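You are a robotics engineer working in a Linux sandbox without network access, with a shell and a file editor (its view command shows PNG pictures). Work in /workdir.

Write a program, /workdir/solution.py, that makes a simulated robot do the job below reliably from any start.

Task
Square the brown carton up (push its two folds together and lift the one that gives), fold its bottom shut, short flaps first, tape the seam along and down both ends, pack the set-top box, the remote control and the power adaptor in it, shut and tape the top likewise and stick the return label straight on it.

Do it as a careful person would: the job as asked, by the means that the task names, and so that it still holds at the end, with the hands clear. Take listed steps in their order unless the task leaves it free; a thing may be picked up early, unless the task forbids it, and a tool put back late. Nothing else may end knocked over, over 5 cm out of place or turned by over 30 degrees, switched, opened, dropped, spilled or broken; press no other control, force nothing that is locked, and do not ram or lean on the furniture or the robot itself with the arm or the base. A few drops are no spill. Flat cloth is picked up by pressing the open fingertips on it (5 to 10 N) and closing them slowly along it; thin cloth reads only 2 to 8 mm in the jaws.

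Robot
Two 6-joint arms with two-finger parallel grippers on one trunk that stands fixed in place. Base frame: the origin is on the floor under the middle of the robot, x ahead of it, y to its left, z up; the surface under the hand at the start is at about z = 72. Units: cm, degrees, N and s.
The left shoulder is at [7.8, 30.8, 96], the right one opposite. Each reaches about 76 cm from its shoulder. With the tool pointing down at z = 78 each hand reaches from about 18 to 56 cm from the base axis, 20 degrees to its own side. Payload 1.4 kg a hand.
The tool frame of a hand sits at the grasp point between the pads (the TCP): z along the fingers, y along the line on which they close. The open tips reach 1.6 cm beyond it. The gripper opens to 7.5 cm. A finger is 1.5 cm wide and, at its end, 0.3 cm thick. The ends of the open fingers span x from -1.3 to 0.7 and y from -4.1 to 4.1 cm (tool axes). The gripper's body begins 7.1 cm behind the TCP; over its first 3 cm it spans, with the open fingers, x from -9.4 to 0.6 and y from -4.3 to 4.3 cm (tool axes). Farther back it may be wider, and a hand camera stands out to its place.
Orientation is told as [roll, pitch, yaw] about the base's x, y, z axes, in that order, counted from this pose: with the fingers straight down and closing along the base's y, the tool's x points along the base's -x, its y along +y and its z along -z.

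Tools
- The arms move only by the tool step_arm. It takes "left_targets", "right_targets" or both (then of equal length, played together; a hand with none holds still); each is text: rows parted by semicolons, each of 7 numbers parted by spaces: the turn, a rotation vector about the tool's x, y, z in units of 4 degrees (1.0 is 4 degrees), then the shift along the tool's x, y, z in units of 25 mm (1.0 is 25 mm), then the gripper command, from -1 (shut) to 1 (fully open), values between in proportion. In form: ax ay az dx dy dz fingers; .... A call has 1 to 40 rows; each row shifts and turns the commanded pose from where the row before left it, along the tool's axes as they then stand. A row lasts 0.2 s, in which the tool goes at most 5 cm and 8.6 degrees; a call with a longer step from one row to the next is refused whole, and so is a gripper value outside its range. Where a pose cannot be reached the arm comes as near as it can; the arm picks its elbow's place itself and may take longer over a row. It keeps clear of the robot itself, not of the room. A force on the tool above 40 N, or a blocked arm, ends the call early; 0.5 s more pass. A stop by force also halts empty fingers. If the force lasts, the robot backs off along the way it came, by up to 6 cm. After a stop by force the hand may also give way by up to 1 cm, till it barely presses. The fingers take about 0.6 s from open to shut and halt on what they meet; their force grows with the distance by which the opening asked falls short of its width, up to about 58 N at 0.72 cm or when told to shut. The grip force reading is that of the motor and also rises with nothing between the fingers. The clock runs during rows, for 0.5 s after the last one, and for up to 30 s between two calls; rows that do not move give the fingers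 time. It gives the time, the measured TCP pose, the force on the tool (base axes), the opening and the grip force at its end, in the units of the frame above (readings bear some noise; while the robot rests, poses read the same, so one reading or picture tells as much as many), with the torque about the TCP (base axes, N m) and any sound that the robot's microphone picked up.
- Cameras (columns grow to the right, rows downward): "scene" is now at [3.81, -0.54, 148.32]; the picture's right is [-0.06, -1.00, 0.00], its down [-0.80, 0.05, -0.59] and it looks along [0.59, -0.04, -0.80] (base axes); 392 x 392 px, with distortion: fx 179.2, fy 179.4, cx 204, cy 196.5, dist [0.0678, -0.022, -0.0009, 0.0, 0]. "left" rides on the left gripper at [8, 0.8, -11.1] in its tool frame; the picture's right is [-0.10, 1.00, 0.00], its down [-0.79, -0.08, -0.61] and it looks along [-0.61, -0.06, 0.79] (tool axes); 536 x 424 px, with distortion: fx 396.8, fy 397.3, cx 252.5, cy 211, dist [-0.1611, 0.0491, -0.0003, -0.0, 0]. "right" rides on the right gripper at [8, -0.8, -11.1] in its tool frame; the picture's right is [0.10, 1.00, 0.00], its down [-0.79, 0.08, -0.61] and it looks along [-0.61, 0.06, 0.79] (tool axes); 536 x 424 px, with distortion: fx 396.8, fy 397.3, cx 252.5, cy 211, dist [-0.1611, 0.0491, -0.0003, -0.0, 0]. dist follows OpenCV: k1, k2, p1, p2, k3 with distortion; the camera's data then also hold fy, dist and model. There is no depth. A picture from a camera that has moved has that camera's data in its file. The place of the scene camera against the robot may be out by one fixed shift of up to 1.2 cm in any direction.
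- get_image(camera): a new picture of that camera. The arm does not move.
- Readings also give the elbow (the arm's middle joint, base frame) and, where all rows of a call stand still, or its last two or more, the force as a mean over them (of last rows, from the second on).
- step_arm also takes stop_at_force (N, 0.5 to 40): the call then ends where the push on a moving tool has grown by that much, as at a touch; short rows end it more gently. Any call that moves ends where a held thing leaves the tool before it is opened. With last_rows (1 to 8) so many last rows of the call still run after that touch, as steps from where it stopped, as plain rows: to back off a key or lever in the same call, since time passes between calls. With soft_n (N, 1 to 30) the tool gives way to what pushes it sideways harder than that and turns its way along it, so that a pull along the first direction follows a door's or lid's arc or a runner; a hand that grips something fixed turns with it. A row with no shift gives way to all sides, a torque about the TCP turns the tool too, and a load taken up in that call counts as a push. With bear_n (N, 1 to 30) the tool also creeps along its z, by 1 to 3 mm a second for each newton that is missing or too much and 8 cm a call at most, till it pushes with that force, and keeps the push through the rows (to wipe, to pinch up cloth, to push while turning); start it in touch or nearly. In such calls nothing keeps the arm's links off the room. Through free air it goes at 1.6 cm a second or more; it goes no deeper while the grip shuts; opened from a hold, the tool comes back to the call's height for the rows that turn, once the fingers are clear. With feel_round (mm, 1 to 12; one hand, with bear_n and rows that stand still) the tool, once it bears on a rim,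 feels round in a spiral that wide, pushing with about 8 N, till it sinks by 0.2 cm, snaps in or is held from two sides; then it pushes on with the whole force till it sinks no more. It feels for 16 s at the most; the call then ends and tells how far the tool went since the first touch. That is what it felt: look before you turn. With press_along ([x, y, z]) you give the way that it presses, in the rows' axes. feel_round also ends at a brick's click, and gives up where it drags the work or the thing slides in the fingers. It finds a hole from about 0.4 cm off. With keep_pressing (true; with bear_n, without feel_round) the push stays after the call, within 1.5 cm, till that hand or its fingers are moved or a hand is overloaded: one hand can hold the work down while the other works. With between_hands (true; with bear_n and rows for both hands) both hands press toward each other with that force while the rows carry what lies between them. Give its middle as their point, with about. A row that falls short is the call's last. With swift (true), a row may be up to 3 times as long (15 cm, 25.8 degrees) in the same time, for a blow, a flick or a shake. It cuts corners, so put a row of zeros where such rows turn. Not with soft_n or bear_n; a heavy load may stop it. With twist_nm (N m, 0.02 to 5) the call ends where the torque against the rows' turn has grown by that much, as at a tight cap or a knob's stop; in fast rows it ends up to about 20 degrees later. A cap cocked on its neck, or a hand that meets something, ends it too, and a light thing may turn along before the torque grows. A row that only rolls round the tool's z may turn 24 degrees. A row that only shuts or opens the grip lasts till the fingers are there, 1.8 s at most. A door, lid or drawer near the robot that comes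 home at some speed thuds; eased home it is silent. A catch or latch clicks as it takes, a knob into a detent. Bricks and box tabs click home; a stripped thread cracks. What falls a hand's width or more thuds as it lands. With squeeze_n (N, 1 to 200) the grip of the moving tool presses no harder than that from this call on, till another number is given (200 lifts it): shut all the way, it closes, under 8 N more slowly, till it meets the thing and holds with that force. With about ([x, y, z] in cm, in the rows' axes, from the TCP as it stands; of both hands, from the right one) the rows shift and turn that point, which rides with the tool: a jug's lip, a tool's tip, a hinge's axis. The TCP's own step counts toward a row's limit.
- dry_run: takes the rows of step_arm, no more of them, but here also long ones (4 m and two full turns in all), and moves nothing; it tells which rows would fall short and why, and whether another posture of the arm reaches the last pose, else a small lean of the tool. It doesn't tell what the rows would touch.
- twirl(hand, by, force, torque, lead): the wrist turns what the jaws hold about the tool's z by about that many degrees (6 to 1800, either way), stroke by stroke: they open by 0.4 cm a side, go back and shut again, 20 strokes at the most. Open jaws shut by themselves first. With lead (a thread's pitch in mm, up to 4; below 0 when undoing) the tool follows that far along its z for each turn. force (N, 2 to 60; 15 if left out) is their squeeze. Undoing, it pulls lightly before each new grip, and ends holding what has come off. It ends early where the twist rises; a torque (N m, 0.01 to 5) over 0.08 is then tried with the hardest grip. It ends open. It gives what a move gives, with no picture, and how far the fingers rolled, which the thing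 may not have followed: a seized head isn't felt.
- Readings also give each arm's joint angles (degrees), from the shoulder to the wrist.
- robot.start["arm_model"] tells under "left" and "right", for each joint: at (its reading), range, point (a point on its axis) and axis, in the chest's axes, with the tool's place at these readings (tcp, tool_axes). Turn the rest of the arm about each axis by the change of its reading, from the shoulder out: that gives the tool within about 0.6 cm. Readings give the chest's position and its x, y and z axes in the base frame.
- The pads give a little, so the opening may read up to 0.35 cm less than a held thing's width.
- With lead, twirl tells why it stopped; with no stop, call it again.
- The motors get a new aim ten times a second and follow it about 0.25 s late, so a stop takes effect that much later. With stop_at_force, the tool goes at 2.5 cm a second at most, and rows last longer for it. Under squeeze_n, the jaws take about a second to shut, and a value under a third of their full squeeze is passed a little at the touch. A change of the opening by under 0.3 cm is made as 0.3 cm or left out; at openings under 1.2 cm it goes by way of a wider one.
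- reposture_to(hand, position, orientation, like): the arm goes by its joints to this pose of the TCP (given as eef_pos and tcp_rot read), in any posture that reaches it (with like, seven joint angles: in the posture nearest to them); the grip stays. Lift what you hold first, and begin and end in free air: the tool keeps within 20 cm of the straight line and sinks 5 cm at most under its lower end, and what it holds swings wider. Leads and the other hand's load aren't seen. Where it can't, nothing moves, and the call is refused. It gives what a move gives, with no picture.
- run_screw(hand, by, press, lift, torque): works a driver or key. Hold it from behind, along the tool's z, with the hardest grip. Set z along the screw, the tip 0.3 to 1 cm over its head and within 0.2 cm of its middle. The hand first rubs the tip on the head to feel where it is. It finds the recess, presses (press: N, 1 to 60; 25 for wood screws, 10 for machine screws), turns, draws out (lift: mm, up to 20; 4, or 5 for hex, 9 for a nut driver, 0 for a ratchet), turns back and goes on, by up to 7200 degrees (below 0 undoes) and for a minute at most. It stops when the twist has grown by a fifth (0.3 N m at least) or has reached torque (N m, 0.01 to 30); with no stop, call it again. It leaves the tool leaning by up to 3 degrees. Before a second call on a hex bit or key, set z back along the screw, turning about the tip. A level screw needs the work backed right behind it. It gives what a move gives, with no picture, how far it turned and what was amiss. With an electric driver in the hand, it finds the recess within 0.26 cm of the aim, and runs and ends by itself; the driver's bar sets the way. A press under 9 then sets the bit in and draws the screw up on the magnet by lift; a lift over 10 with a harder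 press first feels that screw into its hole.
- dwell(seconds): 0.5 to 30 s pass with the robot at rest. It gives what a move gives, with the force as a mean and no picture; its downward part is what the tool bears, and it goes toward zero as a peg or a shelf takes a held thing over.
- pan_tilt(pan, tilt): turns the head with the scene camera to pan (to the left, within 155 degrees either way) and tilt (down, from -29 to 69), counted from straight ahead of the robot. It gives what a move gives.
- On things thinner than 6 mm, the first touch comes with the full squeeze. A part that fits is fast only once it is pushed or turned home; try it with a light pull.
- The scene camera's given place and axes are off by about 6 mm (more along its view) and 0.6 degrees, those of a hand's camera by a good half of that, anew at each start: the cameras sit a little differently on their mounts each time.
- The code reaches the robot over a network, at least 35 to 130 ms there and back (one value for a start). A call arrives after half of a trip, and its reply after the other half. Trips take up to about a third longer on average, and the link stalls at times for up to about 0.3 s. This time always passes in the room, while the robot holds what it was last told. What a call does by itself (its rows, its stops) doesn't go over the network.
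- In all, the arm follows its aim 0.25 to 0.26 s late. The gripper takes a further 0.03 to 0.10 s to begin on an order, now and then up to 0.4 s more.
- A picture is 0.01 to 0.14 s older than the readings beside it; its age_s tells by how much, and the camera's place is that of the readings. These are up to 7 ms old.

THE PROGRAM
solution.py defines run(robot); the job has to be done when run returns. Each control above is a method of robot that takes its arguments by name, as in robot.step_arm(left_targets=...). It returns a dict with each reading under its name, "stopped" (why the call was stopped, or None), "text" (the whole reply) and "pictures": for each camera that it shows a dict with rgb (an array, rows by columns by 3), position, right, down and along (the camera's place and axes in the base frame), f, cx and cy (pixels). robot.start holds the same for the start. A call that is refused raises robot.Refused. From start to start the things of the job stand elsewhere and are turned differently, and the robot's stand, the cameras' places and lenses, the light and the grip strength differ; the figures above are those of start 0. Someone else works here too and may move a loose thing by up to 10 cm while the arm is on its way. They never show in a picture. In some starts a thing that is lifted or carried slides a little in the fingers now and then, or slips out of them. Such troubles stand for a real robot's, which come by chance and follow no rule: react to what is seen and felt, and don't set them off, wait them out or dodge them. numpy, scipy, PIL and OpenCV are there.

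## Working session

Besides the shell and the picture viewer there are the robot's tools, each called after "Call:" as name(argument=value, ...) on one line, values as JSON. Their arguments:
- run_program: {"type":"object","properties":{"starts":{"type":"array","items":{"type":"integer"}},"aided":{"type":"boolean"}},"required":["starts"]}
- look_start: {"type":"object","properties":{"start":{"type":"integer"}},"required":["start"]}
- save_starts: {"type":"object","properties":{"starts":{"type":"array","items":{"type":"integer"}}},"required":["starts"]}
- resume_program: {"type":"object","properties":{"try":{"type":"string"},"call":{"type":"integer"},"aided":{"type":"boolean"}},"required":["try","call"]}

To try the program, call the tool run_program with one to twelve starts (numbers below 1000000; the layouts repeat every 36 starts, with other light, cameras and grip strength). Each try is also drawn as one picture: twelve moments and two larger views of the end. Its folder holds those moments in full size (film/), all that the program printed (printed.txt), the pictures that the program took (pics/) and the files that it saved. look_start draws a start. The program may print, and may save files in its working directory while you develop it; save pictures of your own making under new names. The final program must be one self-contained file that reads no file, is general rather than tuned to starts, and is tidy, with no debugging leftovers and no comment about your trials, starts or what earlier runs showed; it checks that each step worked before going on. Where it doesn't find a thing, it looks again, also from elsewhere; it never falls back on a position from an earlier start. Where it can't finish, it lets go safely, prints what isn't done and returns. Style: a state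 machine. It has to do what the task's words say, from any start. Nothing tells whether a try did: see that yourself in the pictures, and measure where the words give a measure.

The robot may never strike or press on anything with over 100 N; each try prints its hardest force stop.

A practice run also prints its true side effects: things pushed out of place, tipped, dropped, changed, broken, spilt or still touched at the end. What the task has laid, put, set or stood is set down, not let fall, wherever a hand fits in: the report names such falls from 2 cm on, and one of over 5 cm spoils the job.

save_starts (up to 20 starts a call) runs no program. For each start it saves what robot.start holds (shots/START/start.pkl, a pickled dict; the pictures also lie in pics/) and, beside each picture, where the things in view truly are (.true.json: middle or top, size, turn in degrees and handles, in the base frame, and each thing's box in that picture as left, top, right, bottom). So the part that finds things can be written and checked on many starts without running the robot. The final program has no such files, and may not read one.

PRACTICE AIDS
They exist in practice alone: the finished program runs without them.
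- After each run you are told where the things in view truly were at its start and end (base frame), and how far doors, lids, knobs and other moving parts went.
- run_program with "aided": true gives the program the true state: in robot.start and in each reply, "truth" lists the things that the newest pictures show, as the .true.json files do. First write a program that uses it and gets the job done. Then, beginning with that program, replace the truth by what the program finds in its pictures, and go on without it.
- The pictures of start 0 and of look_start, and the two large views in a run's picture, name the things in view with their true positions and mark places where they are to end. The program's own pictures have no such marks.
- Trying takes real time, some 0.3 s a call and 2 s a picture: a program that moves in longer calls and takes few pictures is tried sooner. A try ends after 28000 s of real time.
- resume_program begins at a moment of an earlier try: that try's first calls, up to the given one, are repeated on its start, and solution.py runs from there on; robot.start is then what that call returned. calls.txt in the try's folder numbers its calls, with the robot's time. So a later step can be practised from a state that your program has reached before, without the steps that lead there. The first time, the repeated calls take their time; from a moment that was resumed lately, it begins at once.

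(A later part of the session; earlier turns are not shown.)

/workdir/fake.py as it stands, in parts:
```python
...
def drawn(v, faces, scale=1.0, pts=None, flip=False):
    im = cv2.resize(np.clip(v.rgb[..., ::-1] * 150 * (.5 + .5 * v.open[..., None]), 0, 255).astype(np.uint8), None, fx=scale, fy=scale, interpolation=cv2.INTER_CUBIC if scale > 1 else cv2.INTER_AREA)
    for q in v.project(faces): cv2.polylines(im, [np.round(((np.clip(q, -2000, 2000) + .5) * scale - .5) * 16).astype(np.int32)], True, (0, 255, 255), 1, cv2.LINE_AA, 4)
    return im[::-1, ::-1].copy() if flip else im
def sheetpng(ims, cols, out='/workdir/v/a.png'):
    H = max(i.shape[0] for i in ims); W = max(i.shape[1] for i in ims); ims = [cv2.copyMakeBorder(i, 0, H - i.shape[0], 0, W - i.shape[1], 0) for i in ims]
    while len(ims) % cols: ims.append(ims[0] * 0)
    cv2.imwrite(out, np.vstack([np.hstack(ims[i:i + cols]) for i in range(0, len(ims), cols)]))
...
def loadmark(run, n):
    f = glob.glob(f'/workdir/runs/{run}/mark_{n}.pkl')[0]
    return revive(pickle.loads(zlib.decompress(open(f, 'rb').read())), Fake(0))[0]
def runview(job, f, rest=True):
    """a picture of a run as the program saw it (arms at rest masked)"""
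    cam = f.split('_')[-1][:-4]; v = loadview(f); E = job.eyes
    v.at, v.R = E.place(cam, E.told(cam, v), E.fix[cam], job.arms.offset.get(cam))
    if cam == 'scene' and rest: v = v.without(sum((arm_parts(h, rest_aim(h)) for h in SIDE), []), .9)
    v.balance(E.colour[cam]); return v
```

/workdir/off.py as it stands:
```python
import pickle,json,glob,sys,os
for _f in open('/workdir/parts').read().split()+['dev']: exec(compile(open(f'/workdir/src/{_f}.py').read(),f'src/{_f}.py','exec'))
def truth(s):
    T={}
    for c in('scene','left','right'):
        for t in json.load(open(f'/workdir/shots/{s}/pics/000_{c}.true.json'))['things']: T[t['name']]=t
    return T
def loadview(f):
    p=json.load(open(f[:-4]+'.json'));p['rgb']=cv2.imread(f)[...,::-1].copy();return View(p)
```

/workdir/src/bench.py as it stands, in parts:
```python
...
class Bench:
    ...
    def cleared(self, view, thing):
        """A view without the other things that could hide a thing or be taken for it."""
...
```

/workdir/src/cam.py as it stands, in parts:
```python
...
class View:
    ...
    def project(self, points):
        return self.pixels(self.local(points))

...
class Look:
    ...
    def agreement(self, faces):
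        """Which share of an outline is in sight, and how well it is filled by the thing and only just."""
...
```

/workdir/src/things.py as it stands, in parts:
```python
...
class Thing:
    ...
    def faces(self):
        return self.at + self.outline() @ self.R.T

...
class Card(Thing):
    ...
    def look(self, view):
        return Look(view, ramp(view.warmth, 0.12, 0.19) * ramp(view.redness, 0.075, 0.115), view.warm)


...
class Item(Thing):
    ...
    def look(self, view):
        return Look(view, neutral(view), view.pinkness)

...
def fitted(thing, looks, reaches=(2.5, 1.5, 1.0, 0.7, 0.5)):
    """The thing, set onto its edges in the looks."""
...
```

Call:
run_program(starts=[0,1,4], aided=true)

```text
start 0: the program ran to its end; ended at 379 s after 226 calls; force stops 0; side effects: rt carton front bottom is still touched; rt carton back bottom is still touched; picture: runs/101_start0/film.png
truly, at the start (base frame, cm): brown carton middle [39.0, -19.2, 72.2], turned -83.0 degrees; set-top box middle [38.2, 1.4, 73.4], turned -180.0 degrees; brown carton inside top [34.8, -19.7, 79.8], turned -83.0 degrees; remote control middle [46.2, 11.0, 73.0], turned 36.0 degrees; power adaptor middle [52.3, -1.2, 73.5], turned 46.0 degrees; return label middle [67.7, 4.7, 79.5], turned -96.0 degrees; brown carton left bottom flap middle [30.4, -16.7, 72.8], turned to 0.0 degrees (shut 90.0, open 0.0); brown carton left wall middle [38.6, -15.8, 72.8], turned to 2.0 degrees (shut 90.0, open 0.0); brown carton front bottom flap middle [30.4, -20.2, 72.2], turned to 0.0 degrees (shut 90.0, open 0.0); brown carton left top flap middle [46.8, -14.8, 72.8], turned to 0.0 degrees (shut 90.0, open 0.0); brown carton back bottom flap middle [32.1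, -35.1, 73.1], turned to 0.0 degrees (shut 90.0, open 0.0); brown carton front top flap middle [47.6, -18.3, 72.2], turned to 0.0 degrees (shut 90.0, open 0.0); brown carton back wall middle [40.7, -34.1, 73.1], turned to 178.0 degrees (shut 90.0, open 0.0); brown carton back top flap middle [49.3, -33.2, 73.1], turned to 0.0 degrees (shut 90.0, open 0.0); blue tape gun middle [52.7, -55.8, 74.9], turned 0.0 degrees
truly, at the end (base frame, cm): brown carton middle [39.8, -21.9, 84.4], turned -48.0 degrees; brown carton front bottom flap middle [40.0, -21.7, 93.0], turned to 4.8 degrees (shut 90.0, open 0.0); brown carton back bottom flap middle [50.7, -12.9, 92.8], turned to 18.8 degrees (shut 90.0, open 0.0); brown carton back wall middle [51.6, -12.1, 84.4], turned to 92.0 degrees (shut 90.0, open 0.0); brown carton left bottom flap middle [40.7, -11.6, 89.4], turned to 81.1 degrees (shut 90.0, open 0.0); brown carton right bottom flap middle [50.6, -22.5, 88.9], turned to 88.5 degrees (shut 90.0, open 0.0); brown carton front top flap middle [39.7, -22.0, 75.8], turned to -0.4 degrees (shut 90.0, open 0.0); brown carton back top flap middle [51.6, -12.1, 75.8], turned to 0.4 degrees (shut 90.0, open 0.0); carton leaflet middle [83.4, -35.1, 85.3], turned -91.0 degrees
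truly, parts that move: brown carton left bottom flap turns from 90 (shut) to 0 (open) degrees: 0 at the start, 0 to 131.4 on the way, 81.1 at the end; brown carton left wall turns from 90 (shut) to 0 (open) degrees: 2 at the start, 2 to 135 on the way, 88 at the end; brown carton front bottom flap turns from 90 (shut) to 0 (open) degrees: 0 at the start, -4.7 to 16.5 on the way, 4.8 at the end; brown carton left top flap turns from 90 (shut) to 0 (open) degrees: 0 at the start, 0 to 0 on the way, -0 at the end; brown carton back bottom flap turns from 90 (shut) to 0 (open) degrees: 0 at the start, -2.4 to 19.1 on the way, 18.8 at the end; brown carton front top flap turns from 90 (shut) to 0 (open) degrees: 0 at the start, -4.7 to 2 on the way, -0.4 at the end; brown carton back wall turns from 90 (shut) to 0 (open) degrees: 178 at the start, 45 to 178 on the way, 92 at the end; brown carton back top flap turns from 90 (shut) to 0 (open) degrees: 0 at the start, 0 to 6.8 on the way, 0.4 at the end
gauge -2.0 -1.5
40 stow_gun; 62 make_room: flat e[0.6 -0.7 -1.0] w2
73 make_room: flat e[0.0 0.1 -0.6] w2
75 square: T0 @44,-25,90 e[0.2 0.5 -0.1 -1.0] w93/91 f-0,0,0,0
101 tumble: T0 @39,-21,85 e[-3.7 -3.5 -0.1 10.7] w93/93 f-,0,1,0
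115 tumble: T0 @39,-21,85 e[0.4 0.6 -4.6 -7.3] w77/90 f1,0,1,0
127 tumble: T1 @39,-21,90 e[0.3 0.9 0.0 -1.8] w77/80 f1,0,1,0
128 fetch_gun; fold_short: the carton has been moved
152 fold_short: T1 @41,-22,86 e[2.1 0.1 0.0 -5.9] w77/83 f1,0,1,0
fold_short: the carton has been moved
162 fold_short: T1 @41,-22,85 e[2.3 -0.1 0.0 -7.7] w77/84 f1,0,1,0
173 fold_short: T1 @40,-21,86 e[2.3 -0.7 0.0 -5.9] w87/82 f84,89,0,-1
STOP 225 row 2 (left hand): the arm was blocked (hand on something outside)
fold_long: an arm was stopped
gave up
198 fold_long: T1 @43,-19,130 e[-0.3 -0.9 0.0 -1.2] w88/90 f81,88,5,19
Not done: shut and tape its bottom

start 1: the program ran to its end; ended at 872 s after 492 calls; force stops 0; side effects: none; picture: runs/101_start1/film.png
truly, at the start (base frame, cm): brown carton middle [41.7, -8.0, 72.2], turned -109.0 degrees; set-top box middle [28.8, 12.3, 73.4], turned -92.0 degrees; brown carton inside top [37.7, -6.6, 79.8], turned -109.0 degrees; remote control middle [38.0, 16.5, 73.0], turned -92.0 degrees; power adaptor middle [46.8, 15.2, 73.5], turned -157.0 degrees; return label middle [61.1, 12.6, 79.5], turned -91.0 degrees; brown carton back bottom flap middle [28.6, -19.3, 73.1], turned to 0.0 degrees (shut 90.0, open 0.0); brown carton back wall middle [36.8, -22.2, 73.1], turned to 178.0 degrees (shut 90.0, open 0.0); brown carton front bottom flap middle [33.5, -5.2, 72.2], turned to 0.0 degrees (shut 90.0, open 0.0); brown carton left bottom flap middle [35.0, -2.0, 72.8], turned to 0.0 degrees (shut 90.0, open 0.0); brown carton left wall middle [42.8, -4.7, 72.8], turned to 2.0 degrees (shut 90.0, open 0.0); brown carton back top flap middle [45.0, -25.0, 73.1], turned to 0.0 degrees (shut 90.0, open 0.0); brown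 carton front top flap middle [49.9, -10.8, 72.2], turned to 0.0 degrees (shut 90.0, open 0.0); brown carton left top flap middle [50.6, -7.4, 72.8], turned to 0.0 degrees (shut 90.0, open 0.0); blue tape gun middle [47.9, -42.2, 74.9], turned 13.0 degrees; label feeder middle [64.4, 12.6, 75.7], turned -91.0 degrees
truly, at the end (base frame, cm): brown carton middle [54.6, -12.7, 77.0], turned -82.0 degrees; power adaptor middle [46.8, 7.0, 73.5], turned -163.0 degrees; return label middle [61.1, 12.6, 79.5], turned -91.0 degrees; brown carton left top flap middle [45.4, -3.1, 85.2], turned to 1.4 degrees (shut 90.0, open 0.0); brown carton left wall middle [45.4, -3.0, 77.0], turned to 87.5 degrees (shut 90.0, open 0.0); label feeder middle [64.4, 12.6, 75.7], turned -91.0 degrees; blue tape gun middle [41.1, -54.5, 74.9], turned 11.0 degrees; carton leaflet middle [77.2, -19.8, 85.3], turned -92.0 degrees
truly, parts that move: brown carton back bottom flap turns from 90 (shut) to 0 (open) degrees: 0 at the start, 0 to 90.4 on the way, 90.1 at the end; brown carton back wall turns from 90 (shut) to 0 (open) degrees: 178 at the start, 45 to 178 on the way, 92.5 at the end; brown carton front bottom flap turns from 90 (shut) to 0 (open) degrees: 0 at the start, 0 to 90.4 on the way, 90.2 at the end; brown carton left bottom flap turns from 90 (shut) to 0 (open) degrees: 0 at the start, 0 to 151.5 on the way, 89.9 at the end; brown carton left wall turns from 90 (shut) to 0 (open) degrees: 2 at the start, 2 to 135 on the way, 87.5 at the end; brown carton back top flap turns from 90 (shut) to 0 (open) degrees: 0 at the start, -0.9 to 1.3 on the way, 0.8 at the end; brown carton front top flap turns from 90 (shut) to 0 (open) degrees: 0 at the start, -0.7 to 1.9 on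 the way, -0.7 at the end; brown carton left top flap turns from 90 (shut) to 0 (open) degrees: 0 at the start, 0 to 2.9 on the way, 1.4 at the end
gauge -1.5 -0.6
40 stow_gun; 60 make_room: flat e[0.5 -1.9 4.0] w2
72 make_room: flat e[0.0 -0.0 -0.7] w2
74 square: T0 @40,-10,85 e[0.2 0.6 -0.1 0.1] w93/91 f-,-0,-,0
95 tumble: T0 @39,-11,95 e[-0.3 0.4 -4.6 -4.7] w85/93 f-,-0,0,-
109 tumble: T1 @40,-11,100 e[0.3 0.6 0.0 0.6] w85/87 f-,-0,0,-
110 fetch_gun; 137 fold_short: T1 @40,-11,100 e[0.7 0.8 0.0 2.3] w89/86 f-,85,1,-
162 fold_long: ?
#220 rip, snap, rip; #230 snap; tape: the tape does not hold the flaps
197 tape: T1 @42,-16,132 e[-0.5 0.5 0.0 -0.4] w87/84 f92,90,90,90
#273 rip, snap; #279 snap; tape: the tape does not hold the flaps
245 tape: ?
#358 snap; 300 tape: ?
370 tumble: T1 @45,-15,95 e[-0.1 0.4 4.7 -0.1] w88/90 f-,-,-,-
386 tumble: T2 @45,-15,95 e[-0.4 0.2 2.8 -0.1] w88/90 f-,0,-,1
402 tumble: T3 @45,-15,98 e[-0.3 0.7 0.2 3.2] w88/90 f-,0,-,1
404 pack: T3 @46,-14,98 e[1.2 0.3 0.2 0.2] w88/90 f-0,0,-1,1 set[-0.1 -2.8 2.1 1]
434 pack: T3 @45,-14,99 e[0.0 0.4 0.2 1.4] w88/90 f1,0,-1,1 set[-0.4 -3.1 2.1 1] rem[0.0 3.4 1.7 1]
pack: the power adaptor is not to be seen
gave up
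481 pack: T3 @45,-14,100 e[-0.1 -0.0 0.2 2.0] w88/90 f1,-,-1,1 set[-0.3 -3.0 2.1 -0] rem[0.0 3.6 1.7 -0]
Not done: pack the power adaptor

start 4: the program ran to its end; ended at 713 s after 406 calls; force stops 0; side effects: none; picture: runs/101_start4/film.png
truly, at the start (base frame, cm): brown carton middle [49.0, -8.7, 72.2], turned -90.0 degrees; set-top box middle [35.7, 9.8, 73.4], turned -129.0 degrees; brown carton inside top [44.8, -8.7, 79.8], turned -90.0 degrees; remote control middle [52.6, 22.4, 73.0], turned 11.0 degrees; power adaptor middle [46.5, 7.4, 73.5], turned -59.0 degrees; return label middle [63.8, 12.8, 79.5], turned -90.0 degrees; brown carton front bottom flap middle [40.4, -8.7, 72.2], turned to 0.0 degrees (shut 90.0, open 0.0); brown carton left bottom flap middle [40.8, -5.2, 72.8], turned to 0.0 degrees (shut 90.0, open 0.0); brown carton back bottom flap middle [40.4, -23.7, 73.1], turned to 0.0 degrees (shut 90.0, open 0.0); brown carton left wall middle [49.0, -5.2, 72.8], turned to 2.0 degrees (shut 90.0, open 0.0); brown carton back wall middle [49.0, -23.7, 73.1], turned to 178.0 degrees (shut 90.0, open 0.0); brown carton front top flap middle [57.6, -8.7, 72.2], turned to 0.0 degrees (shut 90.0, open 0.0); brown carton left top flap middle [57.2, -5.2, 72.8], turned to 0.0 degrees (shut 90.0, open 0.0); brown carton back top flap middle [57.6, -23.7, 73.1], turned to 0.0 degrees (shut 90.0, open 0.0); blue tape gun middle [53.4, -46.8, 74.9], turned 10.0 degrees; label feeder middle [67.1, 12.8, 75.7], turned -90.0 degrees
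truly, at the end (base frame, cm): brown carton middle [52.2, -12.1, 77.0], turned -81.0 degrees; power adaptor middle [46.5, 7.4, 73.5], turned -59.0 degrees; return label middle [63.8, 12.8, 79.5], turned -90.0 degrees; brown carton left top flap middle [42.9, -2.4, 85.2], turned to -1.4 degrees (shut 90.0, open 0.0); brown carton left wall middle [42.9, -2.5, 77.0], turned to 87.5 degrees (shut 90.0, open 0.0); brown carton front top flap middle [52.3, -12.0, 85.6], turned to -1.5 degrees (shut 90.0, open 0.0); brown carton front bottom flap middle [48.4, -12.6, 72.2], turned to 90.2 degrees (shut 90.0, open 0.0); label feeder middle [67.1, 12.8, 75.7], turned -90.0 degrees; brown carton back top flap middle [37.1, -15.0, 85.6], turned to 0.4 degrees (shut 90.0, open 0.0); brown carton back wall middle [37.1, -15.0, 77.0], turned to 92.5 degrees (shut 90.0, open 0.0); blue tape gun middle [51.6, -53.4, 74.9], turned 29.0 degrees
truly, parts that move: brown carton front bottom flap turns from 90 (shut) to 0 (open) degrees: 0 at the start, -0.5 to 90.3 on the way, 90.2 at the end; brown carton left bottom flap turns from 90 (shut) to 0 (open) degrees: 0 at the start, 0 to 149.3 on the way, 89.8 at the end; brown carton back bottom flap turns from 90 (shut) to 0 (open) degrees: 0 at the start, -0.4 to 90.3 on the way, 90.1 at the end; brown carton left wall turns from 90 (shut) to 0 (open) degrees: 2 at the start, 2 to 135 on the way, 87.5 at the end; brown carton back wall turns from 90 (shut) to 0 (open) degrees: 178 at the start, 45 to 178 on the way, 92.5 at the end; brown carton front top flap turns from 90 (shut) to 0 (open) degrees: 0 at the start, -2 to 2.2 on the way, -1.5 at the end; brown carton left top flap turns from 90 (shut) to 0 (open) degrees: 0 at the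 start, -2.1 to 0 on the way, -1.4 at the end; brown carton back top flap turns from 90 (shut) to 0 (open) degrees: 0 at the start, -0.9 to 1.5 on the way, 0.4 at the end
gauge -0.8 -0.6
40 stow_gun; 63 make_room: flat e[-1.7 -1.1 0.0] w2
74 make_room: flat e[0.2 0.1 -0.2] w2
76 square: T0 @45,-12,89 e[0.2 0.5 -0.1 -0.1] w93/92 f-,0,-,0
100 tumble: T0 @43,-13,95 e[0.7 0.3 -4.6 -8.9] w84/93 f-,0,0,-
115 tumble: T1 @42,-13,103 e[0.1 0.6 0.0 -0.8] w84/84 f-,0,0,-
116 fetch_gun; 139 fold_short: T1 @43,-13,103 e[0.7 0.4 0.0 1.1] w88/85 f-,90,0,-
162 fold_long: ?
#235 snap; 197 tape: T1 @45,-15,135 e[-0.5 0.6 0.0 0.2] w88/83 f90,90,90,-
247 tumble: T1 @45,-15,95 e[-0.3 0.0 4.7 -1.3] w88/90 f-,-,-,-
261 tumble: T2 @45,-15,95 e[-0.0 0.0 2.8 -0.7] w88/90 f-,0,-,0
274 tumble: T3 @45,-14,99 e[-0.0 0.6 0.2 3.1] w88/90 f-,0,-,0
276 pack: T3 @45,-14,98 e[1.1 -0.1 0.2 -0.5] w88/90 f-1,0,-2,0 set[-1.5 -3.0 2.1 -0]
328 pack: T3 @44,-14,100 e[0.2 0.4 0.2 1.1] w88/90 f-1,0,-2,0 set[-2.2 -2.6 2.1 1] rem[-1.4 4.2 1.7 -1]
pack: the power adaptor is not to be seen
374 pack: T3 @44,-14,100 e[-0.0 0.7 0.2 1.7] w88/90 f-,0,-,0 set[-2.2 -2.5 2.1 1] rem[-1.4 4.3 1.7 -1]
pack: the power adaptor is not to be seen
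385 pack: T3 @44,-14,101 e[0.0 0.6 0.2 2.7] w88/90 f-,0,-,0 set[-2.1 -2.6 2.1 -0] rem[-1.4 4.2 1.7 -2]
pack: the power adaptor is not to be seen
gave up
397 pack: T3 @44,-14,101 e[0.2 0.0 0.2 2.1] w88/90 f-1,-,-2,0 set[-2.2 -2.6 2.1 0] rem[-1.4 4.1 1.7 -2]
Not done: pack the power adaptor
```

```bash
cd /workdir && cat src/cam.py src/eyes.py; cat fake.py
```

```text
# ---------------------------------------------------------------- pictures

def ramp(value, low, high):
    return np.clip((value - low) / (high - low), 0, 1)


class View:
    """A picture freed of distortion, with its camera. The columns of R are its right, its down and the line of sight."""

    def __init__(self, picture):
        self.at = np.asarray(picture["position"], float)
        u, _, vt = np.linalg.svd(np.column_stack([picture["right"], picture["down"], picture["along"]]))
        self.R = u @ vt
        self.focal, self.middle = vec(picture["f"], picture.get("fy", picture["f"])), vec(picture["cx"], picture["cy"])
        K = np.r_[np.c_[np.diag(self.focal), self.middle], [Z]]
        rgb = np.asarray(picture["rgb"], np.float32)
        maps = cv2.initUndistortRectifyMap(K, vec(*picture.get("dist", np.zeros(5))), None, K, rgb.shape[1::-1], cv2.CV_32FC1)
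        self.rgb = np.maximum(cv2.remap(rgb, *maps, cv2.INTER_CUBIC), 0)
        self.open = cv2.remap(np.ones(rgb.shape[:2], np.float32), *maps, cv2.INTER_LINEAR) > 0.99

    def local(self, points):
        return (points - self.at) @ self.R

    def pixels(self, local):
        return local[..., :2] / np.maximum(local[..., 2:], 0.5) * self.focal + self.middle

    def project(self, points):
        return self.pixels(self.local(points))

    def rays(self, pixels):
        """Lines of sight in the camera's own axes."""
        return np.concatenate([(pixels - self.middle) / self.focal, np.ones_like(pixels[..., :1])], -1)

    def on_level(self, pixels, z):
        rays = self.rays(np.asarray(pixels, float)) @ self.R.T
        return self.at + rays * (z - self.at[2]) / np.minimum(rays[..., 2:], -1e-3)

    def spots(self, z):
        """The point of a level that each pixel shows."""
        return self.on_level(np.stack(np.indices(self.open.shape)[::-1], -1), z)

    def shape(self, pixel_groups):
        """Mask of the convex hulls of groups of pixels."""
        mask = np.zeros(self.open.shape, np.uint8)
        for pixels in pixel_groups:
            corners = np.round(16 * np.clip(pixels.reshape(-1, 2), -2000, 2500)).astype(np.int32)
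            cv2.fillConvexPoly(mask, cv2.convexHull(corners), 1, shift=4)
        return mask > 0

    def without(self, ball_groups, pad):
        """The same view with all that these bodies cover left out."""
        ring, groups = np.array([heading(a)[:2] for a in range(0, 360, 45)]), []
        for balls in ball_groups:
            local = self.local(balls[:, :3])
            ahead = local[:, 2] > 1.5
            if ahead.any():
                radius = (balls[ahead, 3] + pad) * self.focal[0] / local[ahead, 2]
                groups.append(self.pixels(local[ahead])[:, None] + radius[:, None, None] * ring)
        rest = copy.copy(self)
        rest.open = self.open & ~self.shape(groups)
        return rest

    def table_colour(self):
        """The colour of the lit table top: the greenest that is common where the table must be."""
        spot, rgb = self.spots(TABLE), cv2.GaussianBlur(self.rgb, (0, 0), 1) + 1
        colours = rgb[self.open & (rgb[..., 1] > 50) & (np.abs(spot[..., :2] - (56, -22)) < (20, 34)).all(-1)]
        if len(colours) < 300:
            return None
        redness = np.log(colours[:, 0] / colours[:, 1])
        steps = np.arange(-0.5, 0.5, 0.01)
        counts = np.array([(np.abs(redness - step) < 0.025).sum() for step in steps])
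        first = int(np.argmax(counts > 0.2 * counts.max()))
        colours = colours[np.abs(redness - steps[first + counts[first:first + 8].argmax()]) < 0.03]
        return np.median(colours[colours[:, 1] >= np.median(colours[:, 1])], 0)

    def balance(self, table_colour):
        """Works out the colour measures, in which the lit table is a neutral 1."""
        self.rgb = self.rgb / table_colour.astype(np.float32)
        r, g, b = np.moveaxis(cv2.GaussianBlur(self.rgb, (0, 0), 0.5), -1, 0)
        self.light, self.warm = (r + g + b) / 3, r - b
        self.warmth, self.redness = (r - b) / (r + b + 0.12), (r - g) / (r + g + 0.12)
        self.pinkness = (r + b - 2 * g) / (2 * g + 0.12)


def sample(image, pixels):
    pixels = pixels.astype(np.float32)
    return cv2.remap(image.astype(np.float32), pixels[..., 0], pixels[..., 1], cv2.INTER_LINEAR)


class Look:
    """How a kind of thing shows in a view: how like it each pixel is, and a measure that steps at its edge."""

    def __init__(self, view, likeness, contrast):
        self.view, self.likeness, self.contrast = view, likeness.astype(np.float32), contrast
        self.votes = np.where(view.open, 2 * self.likeness - 1, 0).astype(np.float32)

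    def cover(self, faces):
        return self.view.shape(self.view.project(faces))

    def score(self, faces):
        """The votes within an outline, weighted by the size of a pixel on the table."""
        return float(self.votes[self.cover(faces)].sum() * ((self.view.at[2] - TABLE) / self.view.focal[0]) ** 2)

    def agreement(self, faces):
        """Which share of an outline is in sight, and how well it is filled by the thing and only just."""
        inside = self.cover(faces)
        width = 2 * max(2, round(0.08 * math.sqrt(inside.sum()))) + 1
        ring = (cv2.dilate(inside.astype(np.uint8), np.ones((width, width))) > 0) & ~inside & self.view.open
        seen = inside & self.view.open
        filled = self.likeness[seen].sum() / (seen.sum() + self.likeness[ring].sum() + 1)
        return seen.sum() / (inside.sum() + 1), float(filled)

    def edges(self, faces, reach, shares):
        """For points on the outline of faces (camera axes): which are usable, their normals and the edge's pixels."""
        view = self.view
        points = edge_points(faces, shares)
        pixels = view.pixels(points)
        along = view.pixels(points + 0.01 * (np.roll(faces, -1, 1) - faces)[:, :, None]) - pixels
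        normals = along[..., ::-1] * (1, -1) / (np.linalg.norm(along, axis=-1, keepdims=True) + 1e-9)
        inward = view.pixels(points + 0.01 * (faces.mean(1)[:, None, None] - points)) - pixels
        normals *= -np.sign((normals * inward).sum(-1, keepdims=True))
        pixels, normals = pixels.reshape(-1, 2), normals.reshape(-1, 2)
        usable = ~pierces(view.rays(pixels + 0.3 * normals), faces) & (points[..., 2].ravel() > 3)
        offsets = np.arange(-reach - 3, reach + 3.1, 0.5)
        lines = pixels[:, None] + offsets[:, None] * normals[:, None]
        like, contrast, seen = (sample(image, lines) for image in (self.likeness, self.contrast, view.open))
        window = lambda image, a, b: sum(image[:, 6 + k:len(offsets) - 6 + k] for k in range(a, b + 1)) / (b - a + 1)
        step = np.maximum(window(contrast, -3, -1) - window(contrast, 1, 3), 0)
        gate = ramp(window(like, -6, -2) - window(like, 2, 6), 0.15, 0.6) * (window(seen, -6, 6) > 0.99)
        strength = step * gate / (1 + (offsets[6:-6] / reach) ** 2)
        peak = strength.argmax(1)
        near = np.abs(np.arange(strength.shape[1]) - peak[:, None]) <= 3
        found = (near * step ** 3 * offsets[6:-6]).sum(1) / ((near * step ** 3).sum(1) + 1e-12)
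        usable &= (gate[np.arange(len(peak)), peak] > 0.5) & (strength.max(1) > 0.01) & (seen[:, len(offsets) // 2] > 0.99)
        return usable, normals[usable], (pixels + found[:, None] * normals)[usable]


def edge_points(faces, shares):
    return faces[:, :, None] + shares[:, None] * (np.roll(faces, -1, 1) - faces)[:, :, None]


def pierces(rays, faces):
    """Whether rays from the origin go through any of the parallelograms."""
    frames = np.stack([faces[:, 0], faces[:, 1] - faces[:, 0], faces[:, 3] - faces[:, 0]], -1)
    k = np.einsum("fij,nj->nfi", np.linalg.pinv(frames), rays)
    return ((k[..., 1:] > 0) & (k[..., 1:] < k[..., :1])).all(-1).any(1)


def fit_edges(looks, model, spread, reaches, noise, start=None):
    """Fits numbers, each about 0 with its spread, so that the outlines of model(numbers) lie on the looks' edges.

    The model gives faces in each camera's axes. Reach and noise are in cm at the thing. Returns the numbers,
    how uncertain they still are, and for each look how many edge points agree."""
    spread, shares = np.asarray(spread, float), np.linspace(0.06, 0.94, 9)
    x = np.zeros(len(spread)) if start is None else start / spread
    for reach in reaches:
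        faces = model(x * spread)
        scales = [look.view.focal[0] / max(8, np.median(f[..., 2])) for look, f in zip(looks, faces)]
        edges = [look.edges(f, max(2, round(reach * scale)), shares) for look, f, scale in zip(looks, faces, scales)]

        def misses(x):
            return [((look.view.pixels(edge_points(f, shares).reshape(-1, 3)[usable]) - target) * normals).sum(1) / scale
                    for look, f, scale, (usable, normals, target) in zip(looks, model(x * spread), scales, edges)]

        parts = misses(x)
        miss = np.concatenate(parts)
        slope = np.array([np.concatenate(misses(x + 1e-3 * e)) - miss for e in np.eye(len(x))]).T / 1e-3
        share = np.concatenate([np.full(len(part), 8 / max(len(part), 20)) for part in parts]) / noise ** 2
        step = np.zeros(len(x))
        for width in (2 * reach, reach / 2, reach / 4, reach / 5):
            weight = share / (1 + ((miss + slope @ step) / width) ** 2) ** 2
            normal = slope.T @ (weight[:, None] * slope) + np.eye(len(x))
            step = -np.linalg.solve(normal, slope.T @ (weight * miss) + x)
        x = x + step
    return x * spread, np.sqrt(np.diag(np.linalg.inv(normal))) * spread, [int((np.abs(m) < 0.35).sum()) for m in misses(x)]


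PLAN_CORNER, PLAN_STEP, PLAN_SHAPE = vec(100, 45, 0), 0.4, (220, 320)


def plan_spots(z):
    """The places that the pixels of a plan of the table stand for."""
    rows, cols = np.indices(PLAN_SHAPE)
    return level(PLAN_CORNER, z) - PLAN_STEP * (rows[..., None] * X + cols[..., None] * Y)


def plan(view, image, z):
    return sample(image, view.project(plan_spots(z)))


def search_plan(look, outlines, z, allowed):
    """Where on the table an outline fits best. The outlines are faces about a middle: {yaw: (middle, faces)}."""
    view, best = look.view, (-np.inf, None, None)
    votes = plan(view, look.votes, z)
    for yaw, (middle, faces) in outlines.items():
        spots = np.clip((level(middle, z) - view.on_level(view.project(faces), z))[..., 1::-1], -45, 45) / PLAN_STEP
        half = int(np.abs(spots).max()) + 5
        inside = np.zeros((2 * half + 1,) * 2, np.uint8)
        for face in spots:
            cv2.fillConvexPoly(inside, np.round(16 * (face + half)).astype(np.int32), 1, shift=4)
        pattern = 1.5 * inside - 0.5 * cv2.dilate(inside, np.ones((7, 7)))
        score = np.where(allowed, cv2.filter2D(votes, -1, pattern, borderType=cv2.BORDER_CONSTANT), -np.inf)
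        row, col = np.unravel_index(score.argmax(), score.shape)
        if score[row, col] > best[0]:
            best = (score[row, col], PLAN_CORNER - PLAN_STEP * vec(row, col, 0), float(yaw))
    return best[1:]


# ---------------------------------------------------------------- the cameras

class Eyes:
    """Takes pictures and places them in the one frame that the cameras and the arms share."""

    FIX_SPREAD = {"scene": (0.5, 0.5, 0.6, 0.4, 0.4, 0.4), "left": (0.2,) * 3 + (0.25,) * 3, "right": (0.2,) * 3 + (0.25,) * 3}
    OFFSET_SPREAD = (1, 1, 1, 3, 2, 2)

    def __init__(self, arms):
        self.arms, self.mount, self.colour = arms, {}, {}
        self.fix = {camera: np.zeros(6) for camera in self.FIX_SPREAD}
        for hand in SIDE:
            view, (p, R) = View(arms.robot.start["pictures"][hand]), arms.reading(hand)
            self.mount[hand] = (R.T @ (view.at - p), R.T @ view.R)

    def told(self, camera, view):
        """What the robot tells of a camera's place: the pose itself, or the arm's joint angles."""
        if camera == "scene":
            return view.at, view.R
        at, R = self.mount[camera]
        return solve_arm(camera, view.at - view.R @ R.T @ at, view.R @ R.T)[0]

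    def place(self, camera, told, fix, offset):
        if camera == "scene":
            return told[0] + fix[:3], told[1] @ from_rotvec(fix[3:])
        (p, R), (at, mounted) = arm_pose(camera, told + offset), self.mount[camera]
        return p + R @ (at + fix[:3]), R @ mounted @ from_rotvec(fix[3:])

    def picture(self, camera):
        """A view in plain colours with the robot's own parts left out, and what was told of its place."""
        arms = self.arms
        view = View(arms.robot.get_image(camera=camera)["pictures"][camera])
        told = self.told(camera, view)
        view.at, view.R = self.place(camera, told, self.fix[camera], arms.offset.get(camera))
        for hand in SIDE:
            aim = arms.now(hand)
            parts, held = arm_parts(hand, aim), placed(arms.load[hand].balls, aim.p, aim.R)
            view = view.without(parts[:3], 0.35) if hand == camera else view.without(parts, 0.9)
            view = view.without([held], 0.6)
        return view, told

    def view(self, camera):
        view = self.picture(camera)[0]
        if camera not in self.colour:
            self.learn_colour(camera, [view])
        view.balance(self.colour[camera])
        return view

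    def learn_colour(self, camera, views):
        colours = [colour for colour in (view.table_colour() for view in views) if colour is not None]
        if not colours:
            raise Trouble(f"the {camera} camera does not see the table")
        self.colour[camera] = np.median(colours, 0)

    def aim_at(self, hand, target, eye, roll=0.0):
        """The pose of a hand whose camera looks from eye, with the target clear of the fingers."""
        along = unit(target - eye)
        right = unit(np.cross(Z, target - shoulder(hand)))
        right = unit(right - (right @ along) * along)
        camera = turn(along, roll) @ np.column_stack([right, np.cross(along, right), along]) @ turn(X, -9)
        R = camera @ self.mount[hand][1].T
        return Aim(eye - R @ self.mount[hand][0], R, WIDEST)

    def lookouts(self, hand, target, blocks, count, distances=(27, 40), slopes=(35, 85)):
        """Free poses from which a hand sees the target, as unlike each other as can be."""
        rng, found, other = np.random.default_rng(0), [], self.arms.balls(OTHER[hand])
        for _ in range(4000):
            way, slope = heading(bearing(shoulder(hand) - target) + rng.uniform(-80, 80)), heading(rng.uniform(*slopes))
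            aim = self.aim_at(hand, target, target + rng.uniform(*distances) * (slope[0] * way + slope[1] * Z), rng.uniform(-70, 70))
            if margin(hand, aim) > 8 and room(hand, aim, blocks, other=other) > 1.5:
                found.append(aim)
            if len(found) == 8 * count:
                break
        if len(found) < count:
            raise Trouble(f"the {hand} hand finds no place to look from")
        angles, picked = np.array([solve_arm(hand, aim.p, aim.R)[0] for aim in found]), [0]
        while len(picked) < count:
            picked.append(int(cdist(angles, angles[picked]).min(1).argmax()))
        return [found[k] for k in sorted(picked, key=lambda k: angles[k, 5])]

    def calibrate(self, flat, blocks):
        """Lets both hands look at the flat carton from many sides; finds the joints' offsets and the cameras' errors.

        Returns the carton as it lies in the shared frame, or None if the pictures do not agree."""
        arms, shots = self.arms, [("scene", *self.picture("scene"))]
        for hand in SIDE:
            for aim in self.lookouts(hand, level(flat.at, flat.height), blocks, 8):
                arms.travel({hand: aim}, blocks)
                shots.append((hand, *self.picture(hand)))
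            arms.travel({hand: rest_aim(hand)}, blocks)
            self.learn_colour(hand, [view for camera, view, _ in shots if camera == hand])
        shots.append(("scene", *self.picture("scene")))
        for camera, view, _ in shots:
            view.balance(self.colour[camera])
        looks = [flat.look(view) for _, view, _ in shots]
        if fitted(flat, looks[:1]).way_from(fitted(flat, looks[-1:], (4, 3, 2, 1, 0.6))) > 0.6:
            return None

        def unpack(numbers):
            parts = np.split(numbers[3:], 5)
            return dict(zip(self.FIX_SPREAD, parts)), dict(zip(SIDE, parts[3:]))

        def model(numbers):
            (fix, offset), faces = unpack(numbers), flat.shifted(numbers).faces()
            places = [self.place(camera, told, fix[camera], offset.get(camera)) for camera, _, told in shots]
            return [(faces - at) @ R for at, R in places]

        spread = np.concatenate([(2, 2, 3), *self.FIX_SPREAD.values(), self.OFFSET_SPREAD, self.OFFSET_SPREAD])
        numbers, _, agreeing = fit_edges(looks, model, spread, (6, 5, 4, 3, 2, 1.2, 0.8, 0.6, 0.6), 0.12)
        if min(sum(n >= 12 for n, shot in zip(agreeing, shots) if shot[0] == hand) for hand in SIDE) < 6:
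            return None
        self.fix, arms.offset = unpack(numbers)
        for hand in SIDE:
            arms.resync(hand)
        return flat.shifted(numbers)
from off import *
class Fake:
    """ideal arms; pictures replayed from a run folder"""
    class Refused(Exception): pass
    def __init__(s, start, folder=None):
        s.start = pickle.load(open(f'/workdir/shots/{start}/start.pkl', 'rb')); s.r = dict(s.start); s.r['stopped'] = None; s.r['text'] = ''; s.t = 0
        s.pics = sorted(glob.glob(f'{folder}/pics/*.png'))[3:] if folder else []
        s.pose = {h: (vec(*s.r[h + '_eef_pos']), Rotation.from_euler('xyz', s.r[h + '_tcp_rot'], degrees=True).as_matrix() @ DOWN) for h in SIDE}; s.width = {h: 0 for h in SIDE}
    def step_arm(s, left_targets=None, right_targets=None, **k):
        for h, t in (('left', left_targets), ('right', right_targets)):
            if not t: continue
            p, R = s.pose[h]
            for row in t.split(';'):
                v = vec(*map(float, row.split())); p = p + R @ v[3:6] * 2.5; R = R @ from_rotvec(v[:3] * 4)
            s.pose[h] = p, R; s.r[h + '_eef_pos'] = list(p); s.r[h + '_tcp_rot'] = list(to_rpy(R)); s.r[h + '_opening'] = max(s.width[h], (v[6] + 1) * 3.75)
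        s.t += 0.5 + 0.2 * len((left_targets or right_targets).split(';')); s.r['t'] = s.t
        return dict(s.r)
    def pan_tilt(s, **k): return dict(s.r)
    def dwell(s, seconds): s.t += seconds; return dict(s.r)
    def get_image(s, camera):
        f = s.pics.pop(0); assert camera in f, (camera, f)
        p = json.load(open(f[:-4] + '.json')); p['rgb'] = cv2.imread(f)[..., ::-1].copy()
        return dict(s.r, pictures={camera: p})
def drawn(v, faces, scale=1.0, pts=None, flip=False):
    im = cv2.resize(np.clip(v.rgb[..., ::-1] * 150 * (.5 + .5 * v.open[..., None]), 0, 255).astype(np.uint8), None, fx=scale, fy=scale, interpolation=cv2.INTER_CUBIC if scale > 1 else cv2.INTER_AREA)
    for q in v.project(faces): cv2.polylines(im, [np.round(((np.clip(q, -2000, 2000) + .5) * scale - .5) * 16).astype(np.int32)], True, (0, 255, 255), 1, cv2.LINE_AA, 4)
    return im[::-1, ::-1].copy() if flip else im
def sheetpng(ims, cols, out='/workdir/v/a.png'):
    H = max(i.shape[0] for i in ims); W = max(i.shape[1] for i in ims); ims = [cv2.copyMakeBorder(i, 0, H - i.shape[0], 0, W - i.shape[1], 0) for i in ims]
    while len(ims) % cols: ims.append(ims[0] * 0)
    cv2.imwrite(out, np.vstack([np.hstack(ims[i:i + cols]) for i in range(0, len(ims), cols)]))
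def world(s, C=None):
    d = pickle.load(open('/workdir/layouts.pkl', 'rb'))[s]; b = (C or Planner)(Fake(s)); tb = b.table = object.__new__(Table)
    tb.front, tb.left = d['front'], d['left']; tb.back, tb.right = tb.front + 68, tb.left - 87
    tb.leaflet = Block.between((d['lx'], d['ly'] - 46, TABLE), (120, d['ly'], 104))
    b.carton = FlatCarton(*d['flat']); b.gun = Gun(*d['blue tape gun']); b.feeder = Feeder(d['return label'][0], d['return label'][1] + 90)
    b.items = [C(*d[C.name]) for C in (SetTopBox, Remote, Adaptor)]
    for t in b.things(): t.known = True
    return b
def loadmark(run, n):
    f = glob.glob(f'/workdir/runs/{run}/mark_{n}.pkl')[0]
    return revive(pickle.loads(zlib.decompress(open(f, 'rb').read())), Fake(0))[0]
def runview(job, f, rest=True):
    """a picture of a run as the program saw it (arms at rest masked)"""
    cam = f.split('_')[-1][:-4]; v = loadview(f); E = job.eyes
    v.at, v.R = E.place(cam, E.told(cam, v), E.fix[cam], job.arms.offset.get(cam))
    if cam == 'scene' and rest: v = v.without(sum((arm_parts(h, rest_aim(h)) for h in SIDE), []), .9)
    v.balance(E.colour[cam]); return v
```

```bash
cd /workdir && ls runs/101_start4/pics | tail -40 | tr '\n' ' '; echo; sed -n '372,386p' runs/101_start4/calls.txt | cut -c1-80; sed -n '228,248p' runs/101_start1/calls.txt | cut -c1-60 | grep -v step_arm
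```

```text
370_scene.json 370_scene.png 371_left.json 371_left.png 386_scene.json 386_scene.png 387_right.json 387_right.png 389_scene.json 389_scene.png 390_right.json 390_right.png 397_scene.json 397_scene.png 398_right.json 398_right.png 408_scene.json 408_scene.png 409_scene.json 409_scene.png 413_scene.json 413_scene.png 414_left.json 414_left.png 419_scene.json 419_scene.png 420_scene.json 420_scene.png 425_scene.json 425_scene.png 426_left.json 426_left.png 431_scene.json 431_scene.png 432_scene.json 432_scene.png 436_scene.json 436_scene.png 437_left.json 437_left.png 
372 662.8 s step_arm
373 664.2 s step_arm
374 667.6 s step_arm
375 672.4 s step_arm
376 672.4 s get_image
377 672.7 s get_image
378 674.3 s step_arm
379 678.3 s step_arm
380 679.1 s step_arm
381 679.1 s get_image
382 679.2 s get_image
383 681.1 s step_arm
384 682.1 s step_arm
385 686.2 s step_arm
386 687.2 s step_arm
242 443.8 s get_image
246 447.3 s get_image
```

```bash
cd /workdir && ls runs/101_start1/pics/*scene.png | xargs -n1 basename | tr '\n' ' '; python - <<'E'
import cv2, numpy as np
from fake import *
r='runs/101_start4/pics/'
ims=[cv2.resize(cv2.imread(r+f),None,fx=s,fy=s,interpolation=cv2.INTER_CUBIC) for f,s in (('409_scene.png',1.3),('413_scene.png',1.3),('414_left.png',1))]
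sheetpng(ims,3)
E
```

```text
000_scene.png 003_scene.png 004_scene.png 046_scene.png 047_scene.png 049_scene.png 054_scene.png 057_scene.png 073_scene.png 079_scene.png 088_scene.png 089_scene.png 094_scene.png 113_scene.png 114_scene.png 117_scene.png 129_scene.png 131_scene.png 137_scene.png 143_scene.png 158_scene.png 161_scene.png 185_scene.png 189_scene.png 200_scene.png 203_scene.png 222_scene.png 226_scene.png 229_scene.png 239_scene.png 270_scene.png 274_scene.png 279_scene.png 283_scene.png 294_scene.png 327_scene.png 331_scene.png 337_scene.png 341_scene.png 356_scene.png 361_scene.png 372_scene.png 402_scene.png 403_scene.png 404_scene.png 409_scene.png 419_scene.png 420_scene.png 424_scene.png 435_scene.png 436_scene.png 438_scene.png 439_scene.png 445_scene.png 448_scene.png 457_scene.png 468_scene.png 469_scene.png 473_scene.png 476_scene.png 493_scene.png 496_scene.png 504_scene.png 515_scene.png 516_scene.png 522_scene.png 
```

View /workdir/v/a.png

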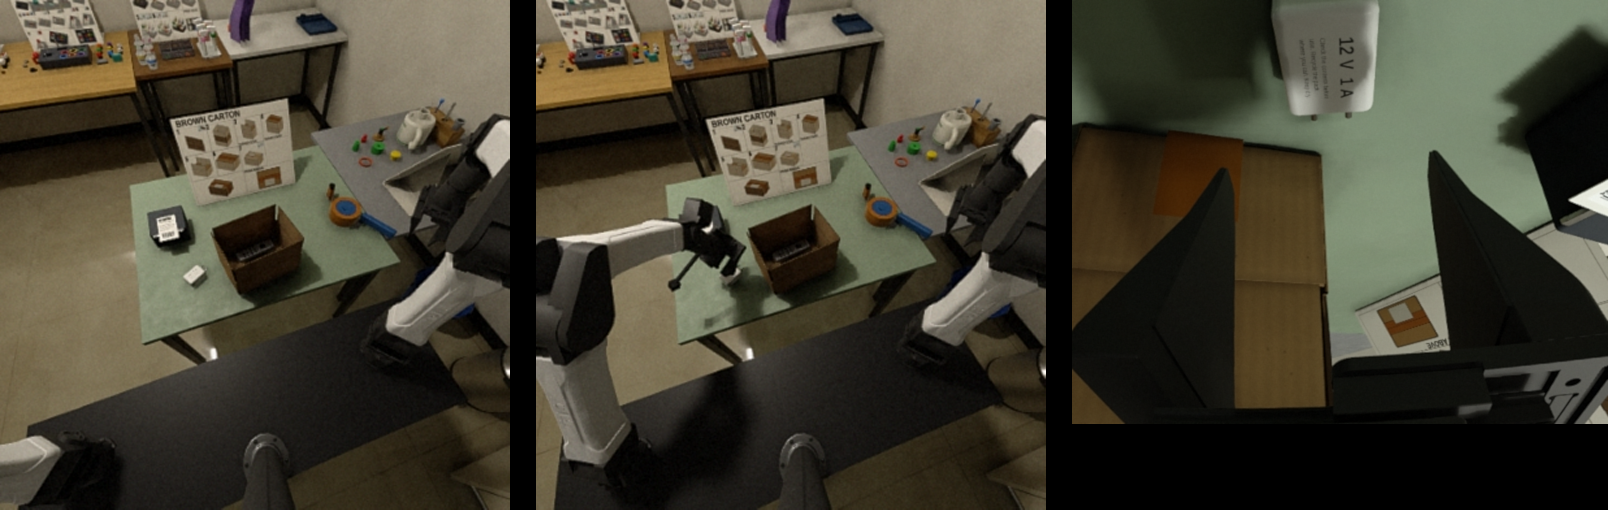

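```bash
cd /workdir && cat > /tmp/t.py <<'E'
from fake import *
ims=[]
for run,mark,f in (('101_start4',374,'414_left'),('101_start1',481,'523_right')):
    j=loadmark(run,mark); 
    fs=glob.glob(f'runs/{run}/pics/{f[:3]}*.png'); f=fs[0]; print(f)
    v=runview(j,f); t=j.items[2]; print(t.at,t.yaw)
    h=f.split('_')[-1][:-4]
    vc=j.cleared(v,t); l=t.look(vc)
    print(l.agreement(t.faces())); ft=fitted(t,[l]); print(ft.at,ft.yaw,l.agreement(ft.faces()))
    ims+= [drawn(vc,np.r_[t.faces(),ft.faces()],.8), cv2.resize(cv2.cvtColor((l.likeness*255).astype(np.uint8),cv2.COLOR_GRAY2BGR),None,fx=.8,fy=.8)]
    px=v.project(ft.faces()).mean(1)[0]
    for dy in (-40,-20,0,20,40):
        p=(px+(0,dy)).astype(int); 
        if p[1]>=0: print(p, v.light[p[1],p[0]].round(2), v.pinkness[p[1],p[0]].round(3), v.warmth[p[1],p[0]].round(3))
sheetpng(ims,4)
E
python - < /tmp/t.py
```

```text
runs/101_start4/pics/414_left.png
[45.33  7.37  0.  ] 121.03999774600115
(np.float64(0.9999131718329426), 0.23844168638424332)
[45.27  8.09  0.  ] 119.94502299322488 (np.float64(0.9999145810199026), 0.3493065731797434)
[253  10] 0.7 0.083 0.025
[253  30] 0.71 0.084 0.027
[253  50] 0.68 0.102 0.034
[253  70] 0.61 0.085 0.031
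[253  90] 0.58 0.08 0.032
runs/101_start1/pics/523_left.png
[46.07  6.67  0.  ] 17.309064691484966
(np.float64(0.9999065158455642), 0.4075622198203886)
[46.82  6.53  0.  ] 15.788417228094394 (np.float64(0.9999001597444089), 0.4178575236477826)
[240  93] 0.73 0.085 0.023
[240 113] 0.68 0.093 0.036
[240 133] 0.67 0.098 0.041
[240 153] 0.61 0.09 0.055
[240 173] 0.6 0.087 0.055
```

View /workdir/v/a.png

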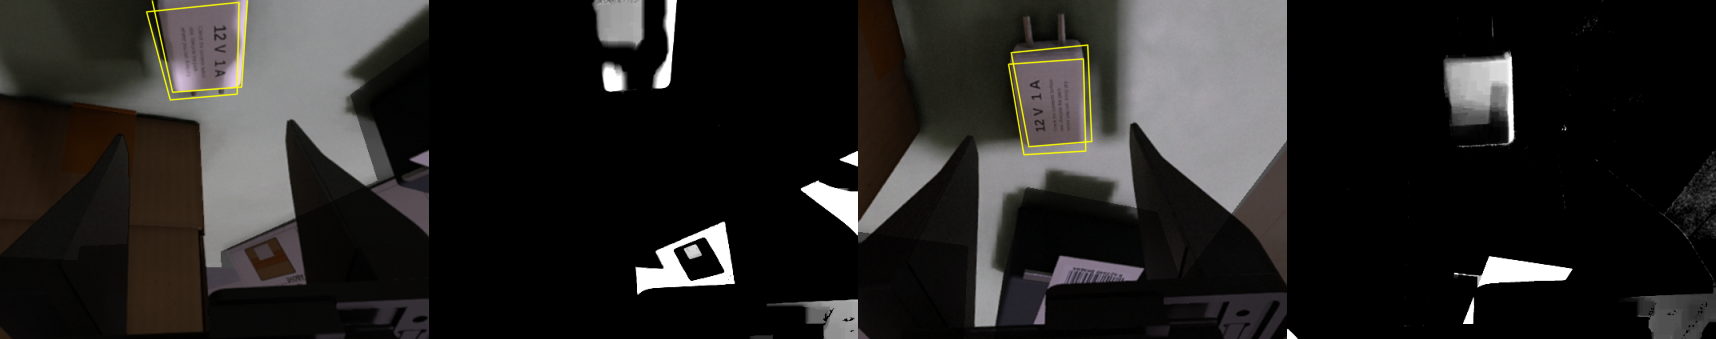

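```bash
cd /workdir && cat t_find.py off.py; ls shots | wc -l
```

```text
from fake import *
def mk(d):
    v=object.__new__(View);v.__dict__.update(d);v.rgb=v.rgb.astype(np.float32);v.balance(np.ones(3));return v
G=[];t0=time.time();ims=[];err={}
for s in (0,3,16,20,24,32,7,27,13,25,22,14):
    f=glob.glob(f'runs/040_start{s}/d.pkl');D=pickle.load(open(f[0],'rb')) if f else None
    if D: v=mk(D['scene']);T=D['T']
    else:
        v=loadview(sorted(glob.glob(f'runs/0[34][09]_start{s}/pics/*_scene.png'))[-1]).without(sum((arm_parts(h,rest_aim(h)) for h in SIDE),[]),.9);v.balance(v.table_colour());T=truth(s)
    tb=Table(v);allowed=tb.inside(plan_spots(TABLE))>0
    w=v.without([tb.leaflet.balls(50)],0)
    o='%2d F%.0f L%.0f R%.0f lf %.0f %.0f|'%(s,tb.front,tb.left,tb.right,tb.leaflet.centre[0]-tb.leaflet.size[0]/2-tb.front,tb.leaflet.size[1]);found=[];g=None
    for th,n in ((FlatCarton(),'brown carton inside'),(Gun(),'blue tape gun'),(Feeder(),'return label'),(SetTopBox(),'set-top box'),(Remote(),'remote control'),(Adaptor(),'power adaptor')):
        l=th.look(w);th=searched(th,l,allowed);l=th.look(w);th=fitted(th,[l]);found.append(th);ag=l.agreement(th.faces());th2=th;ag2=(0,0)
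        if D and n in D['looks']:
            l2=th.look(mk(D['looks'][n]));th2=fitted(th,[l,l2]);ag2=l2.agreement(th2.faces())
            if s in (0,3,24,32): ims.append(drawn(l2.view,th2.faces(),.55,flip=True))
        if not isinstance(th,Card): w=w.without([b.balls(50) for b in th.blocks()],0.2)
        if n not in T: o+=' -';continue
        t=T[n];y=t['yaw']+90*(n=='return label');c=level(t.get('centre',t.get('top')))
        if 'inside' in n: c=c+4.2*heading(y+90)+7.5*heading(y);g=th.at-c;gy=th.yaw-y;c0=c
        else: c=c0+g+turn(Z,gy)@(c-c0);y+=gy
        if n=='power adaptor': c=c-.85*heading(y)
        if n=='blue tape gun' and D: G.append((c,y,l,l2))
        for k,(x,a) in enumerate(((th,ag),(th2,ag2))):
            e=turn(Z,-y)@(x.at-c);dy=wrap(x.yaw-y,180)
            if k==0 or a[0]: err.setdefault((n,k),[]).append((*e[:2],dy,*a))
            if (k==0 or a[0]) and (norm(e)>1.2 or abs(dy)>5 or a[1]<.6): o+=' %s%d e[%s] %.0f ag %.2f %.2f'%(n[:6],k,f1(e[:2]),dy,*a)
    print(o)
for n,e in sorted(err.items()): print(n,np.median(e,0),np.std(e,0))
print(time.time()-t0);sheetpng(ims,5)

def gun(p):
    hub=[np.array(sheet(-(3.4+p[3]),3.4+p[3],.414*(3.4+p[3]),77.5+p[2],77.5+p[2]))@turn(Z,a).T+(3.8+p[0],1.2+p[1],0) for a in range(0,180,45)]
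    return np.r_[Block((-9+p[4],-1.7+p[5],74.9),(12+p[6],3+p[7],2.3+p[8]),turn(Z,p[9])).faces(),hub]
L=[l for g in G for l in g[2:]]
x,sd,n=fit_edges(L,lambda p:[l.view.local(g[0]+gun(p)@turn(Z,g[1]).T) for g in G for l in g[2:]],[1]*9+[4],(1.5,1.2,1,.8,.6,.6),.15);print(x,sd)
sheetpng(ims[5:15]+[drawn(g[3].view,g[0]+gun(x)@turn(Z,g[1]).T,.55,flip=True) for g in G[:5]],5)
import pickle,json,glob,sys,os
for _f in open('/workdir/parts').read().split()+['dev']: exec(compile(open(f'/workdir/src/{_f}.py').read(),f'src/{_f}.py','exec'))
def truth(s):
    T={}
    for c in('scene','left','right'):
        for t in json.load(open(f'/workdir/shots/{s}/pics/000_{c}.true.json'))['things']: T[t['name']]=t
    return T
def loadview(f):
    p=json.load(open(f[:-4]+'.json'));p['rgb']=cv2.imread(f)[...,::-1].copy();return View(p)
36
```

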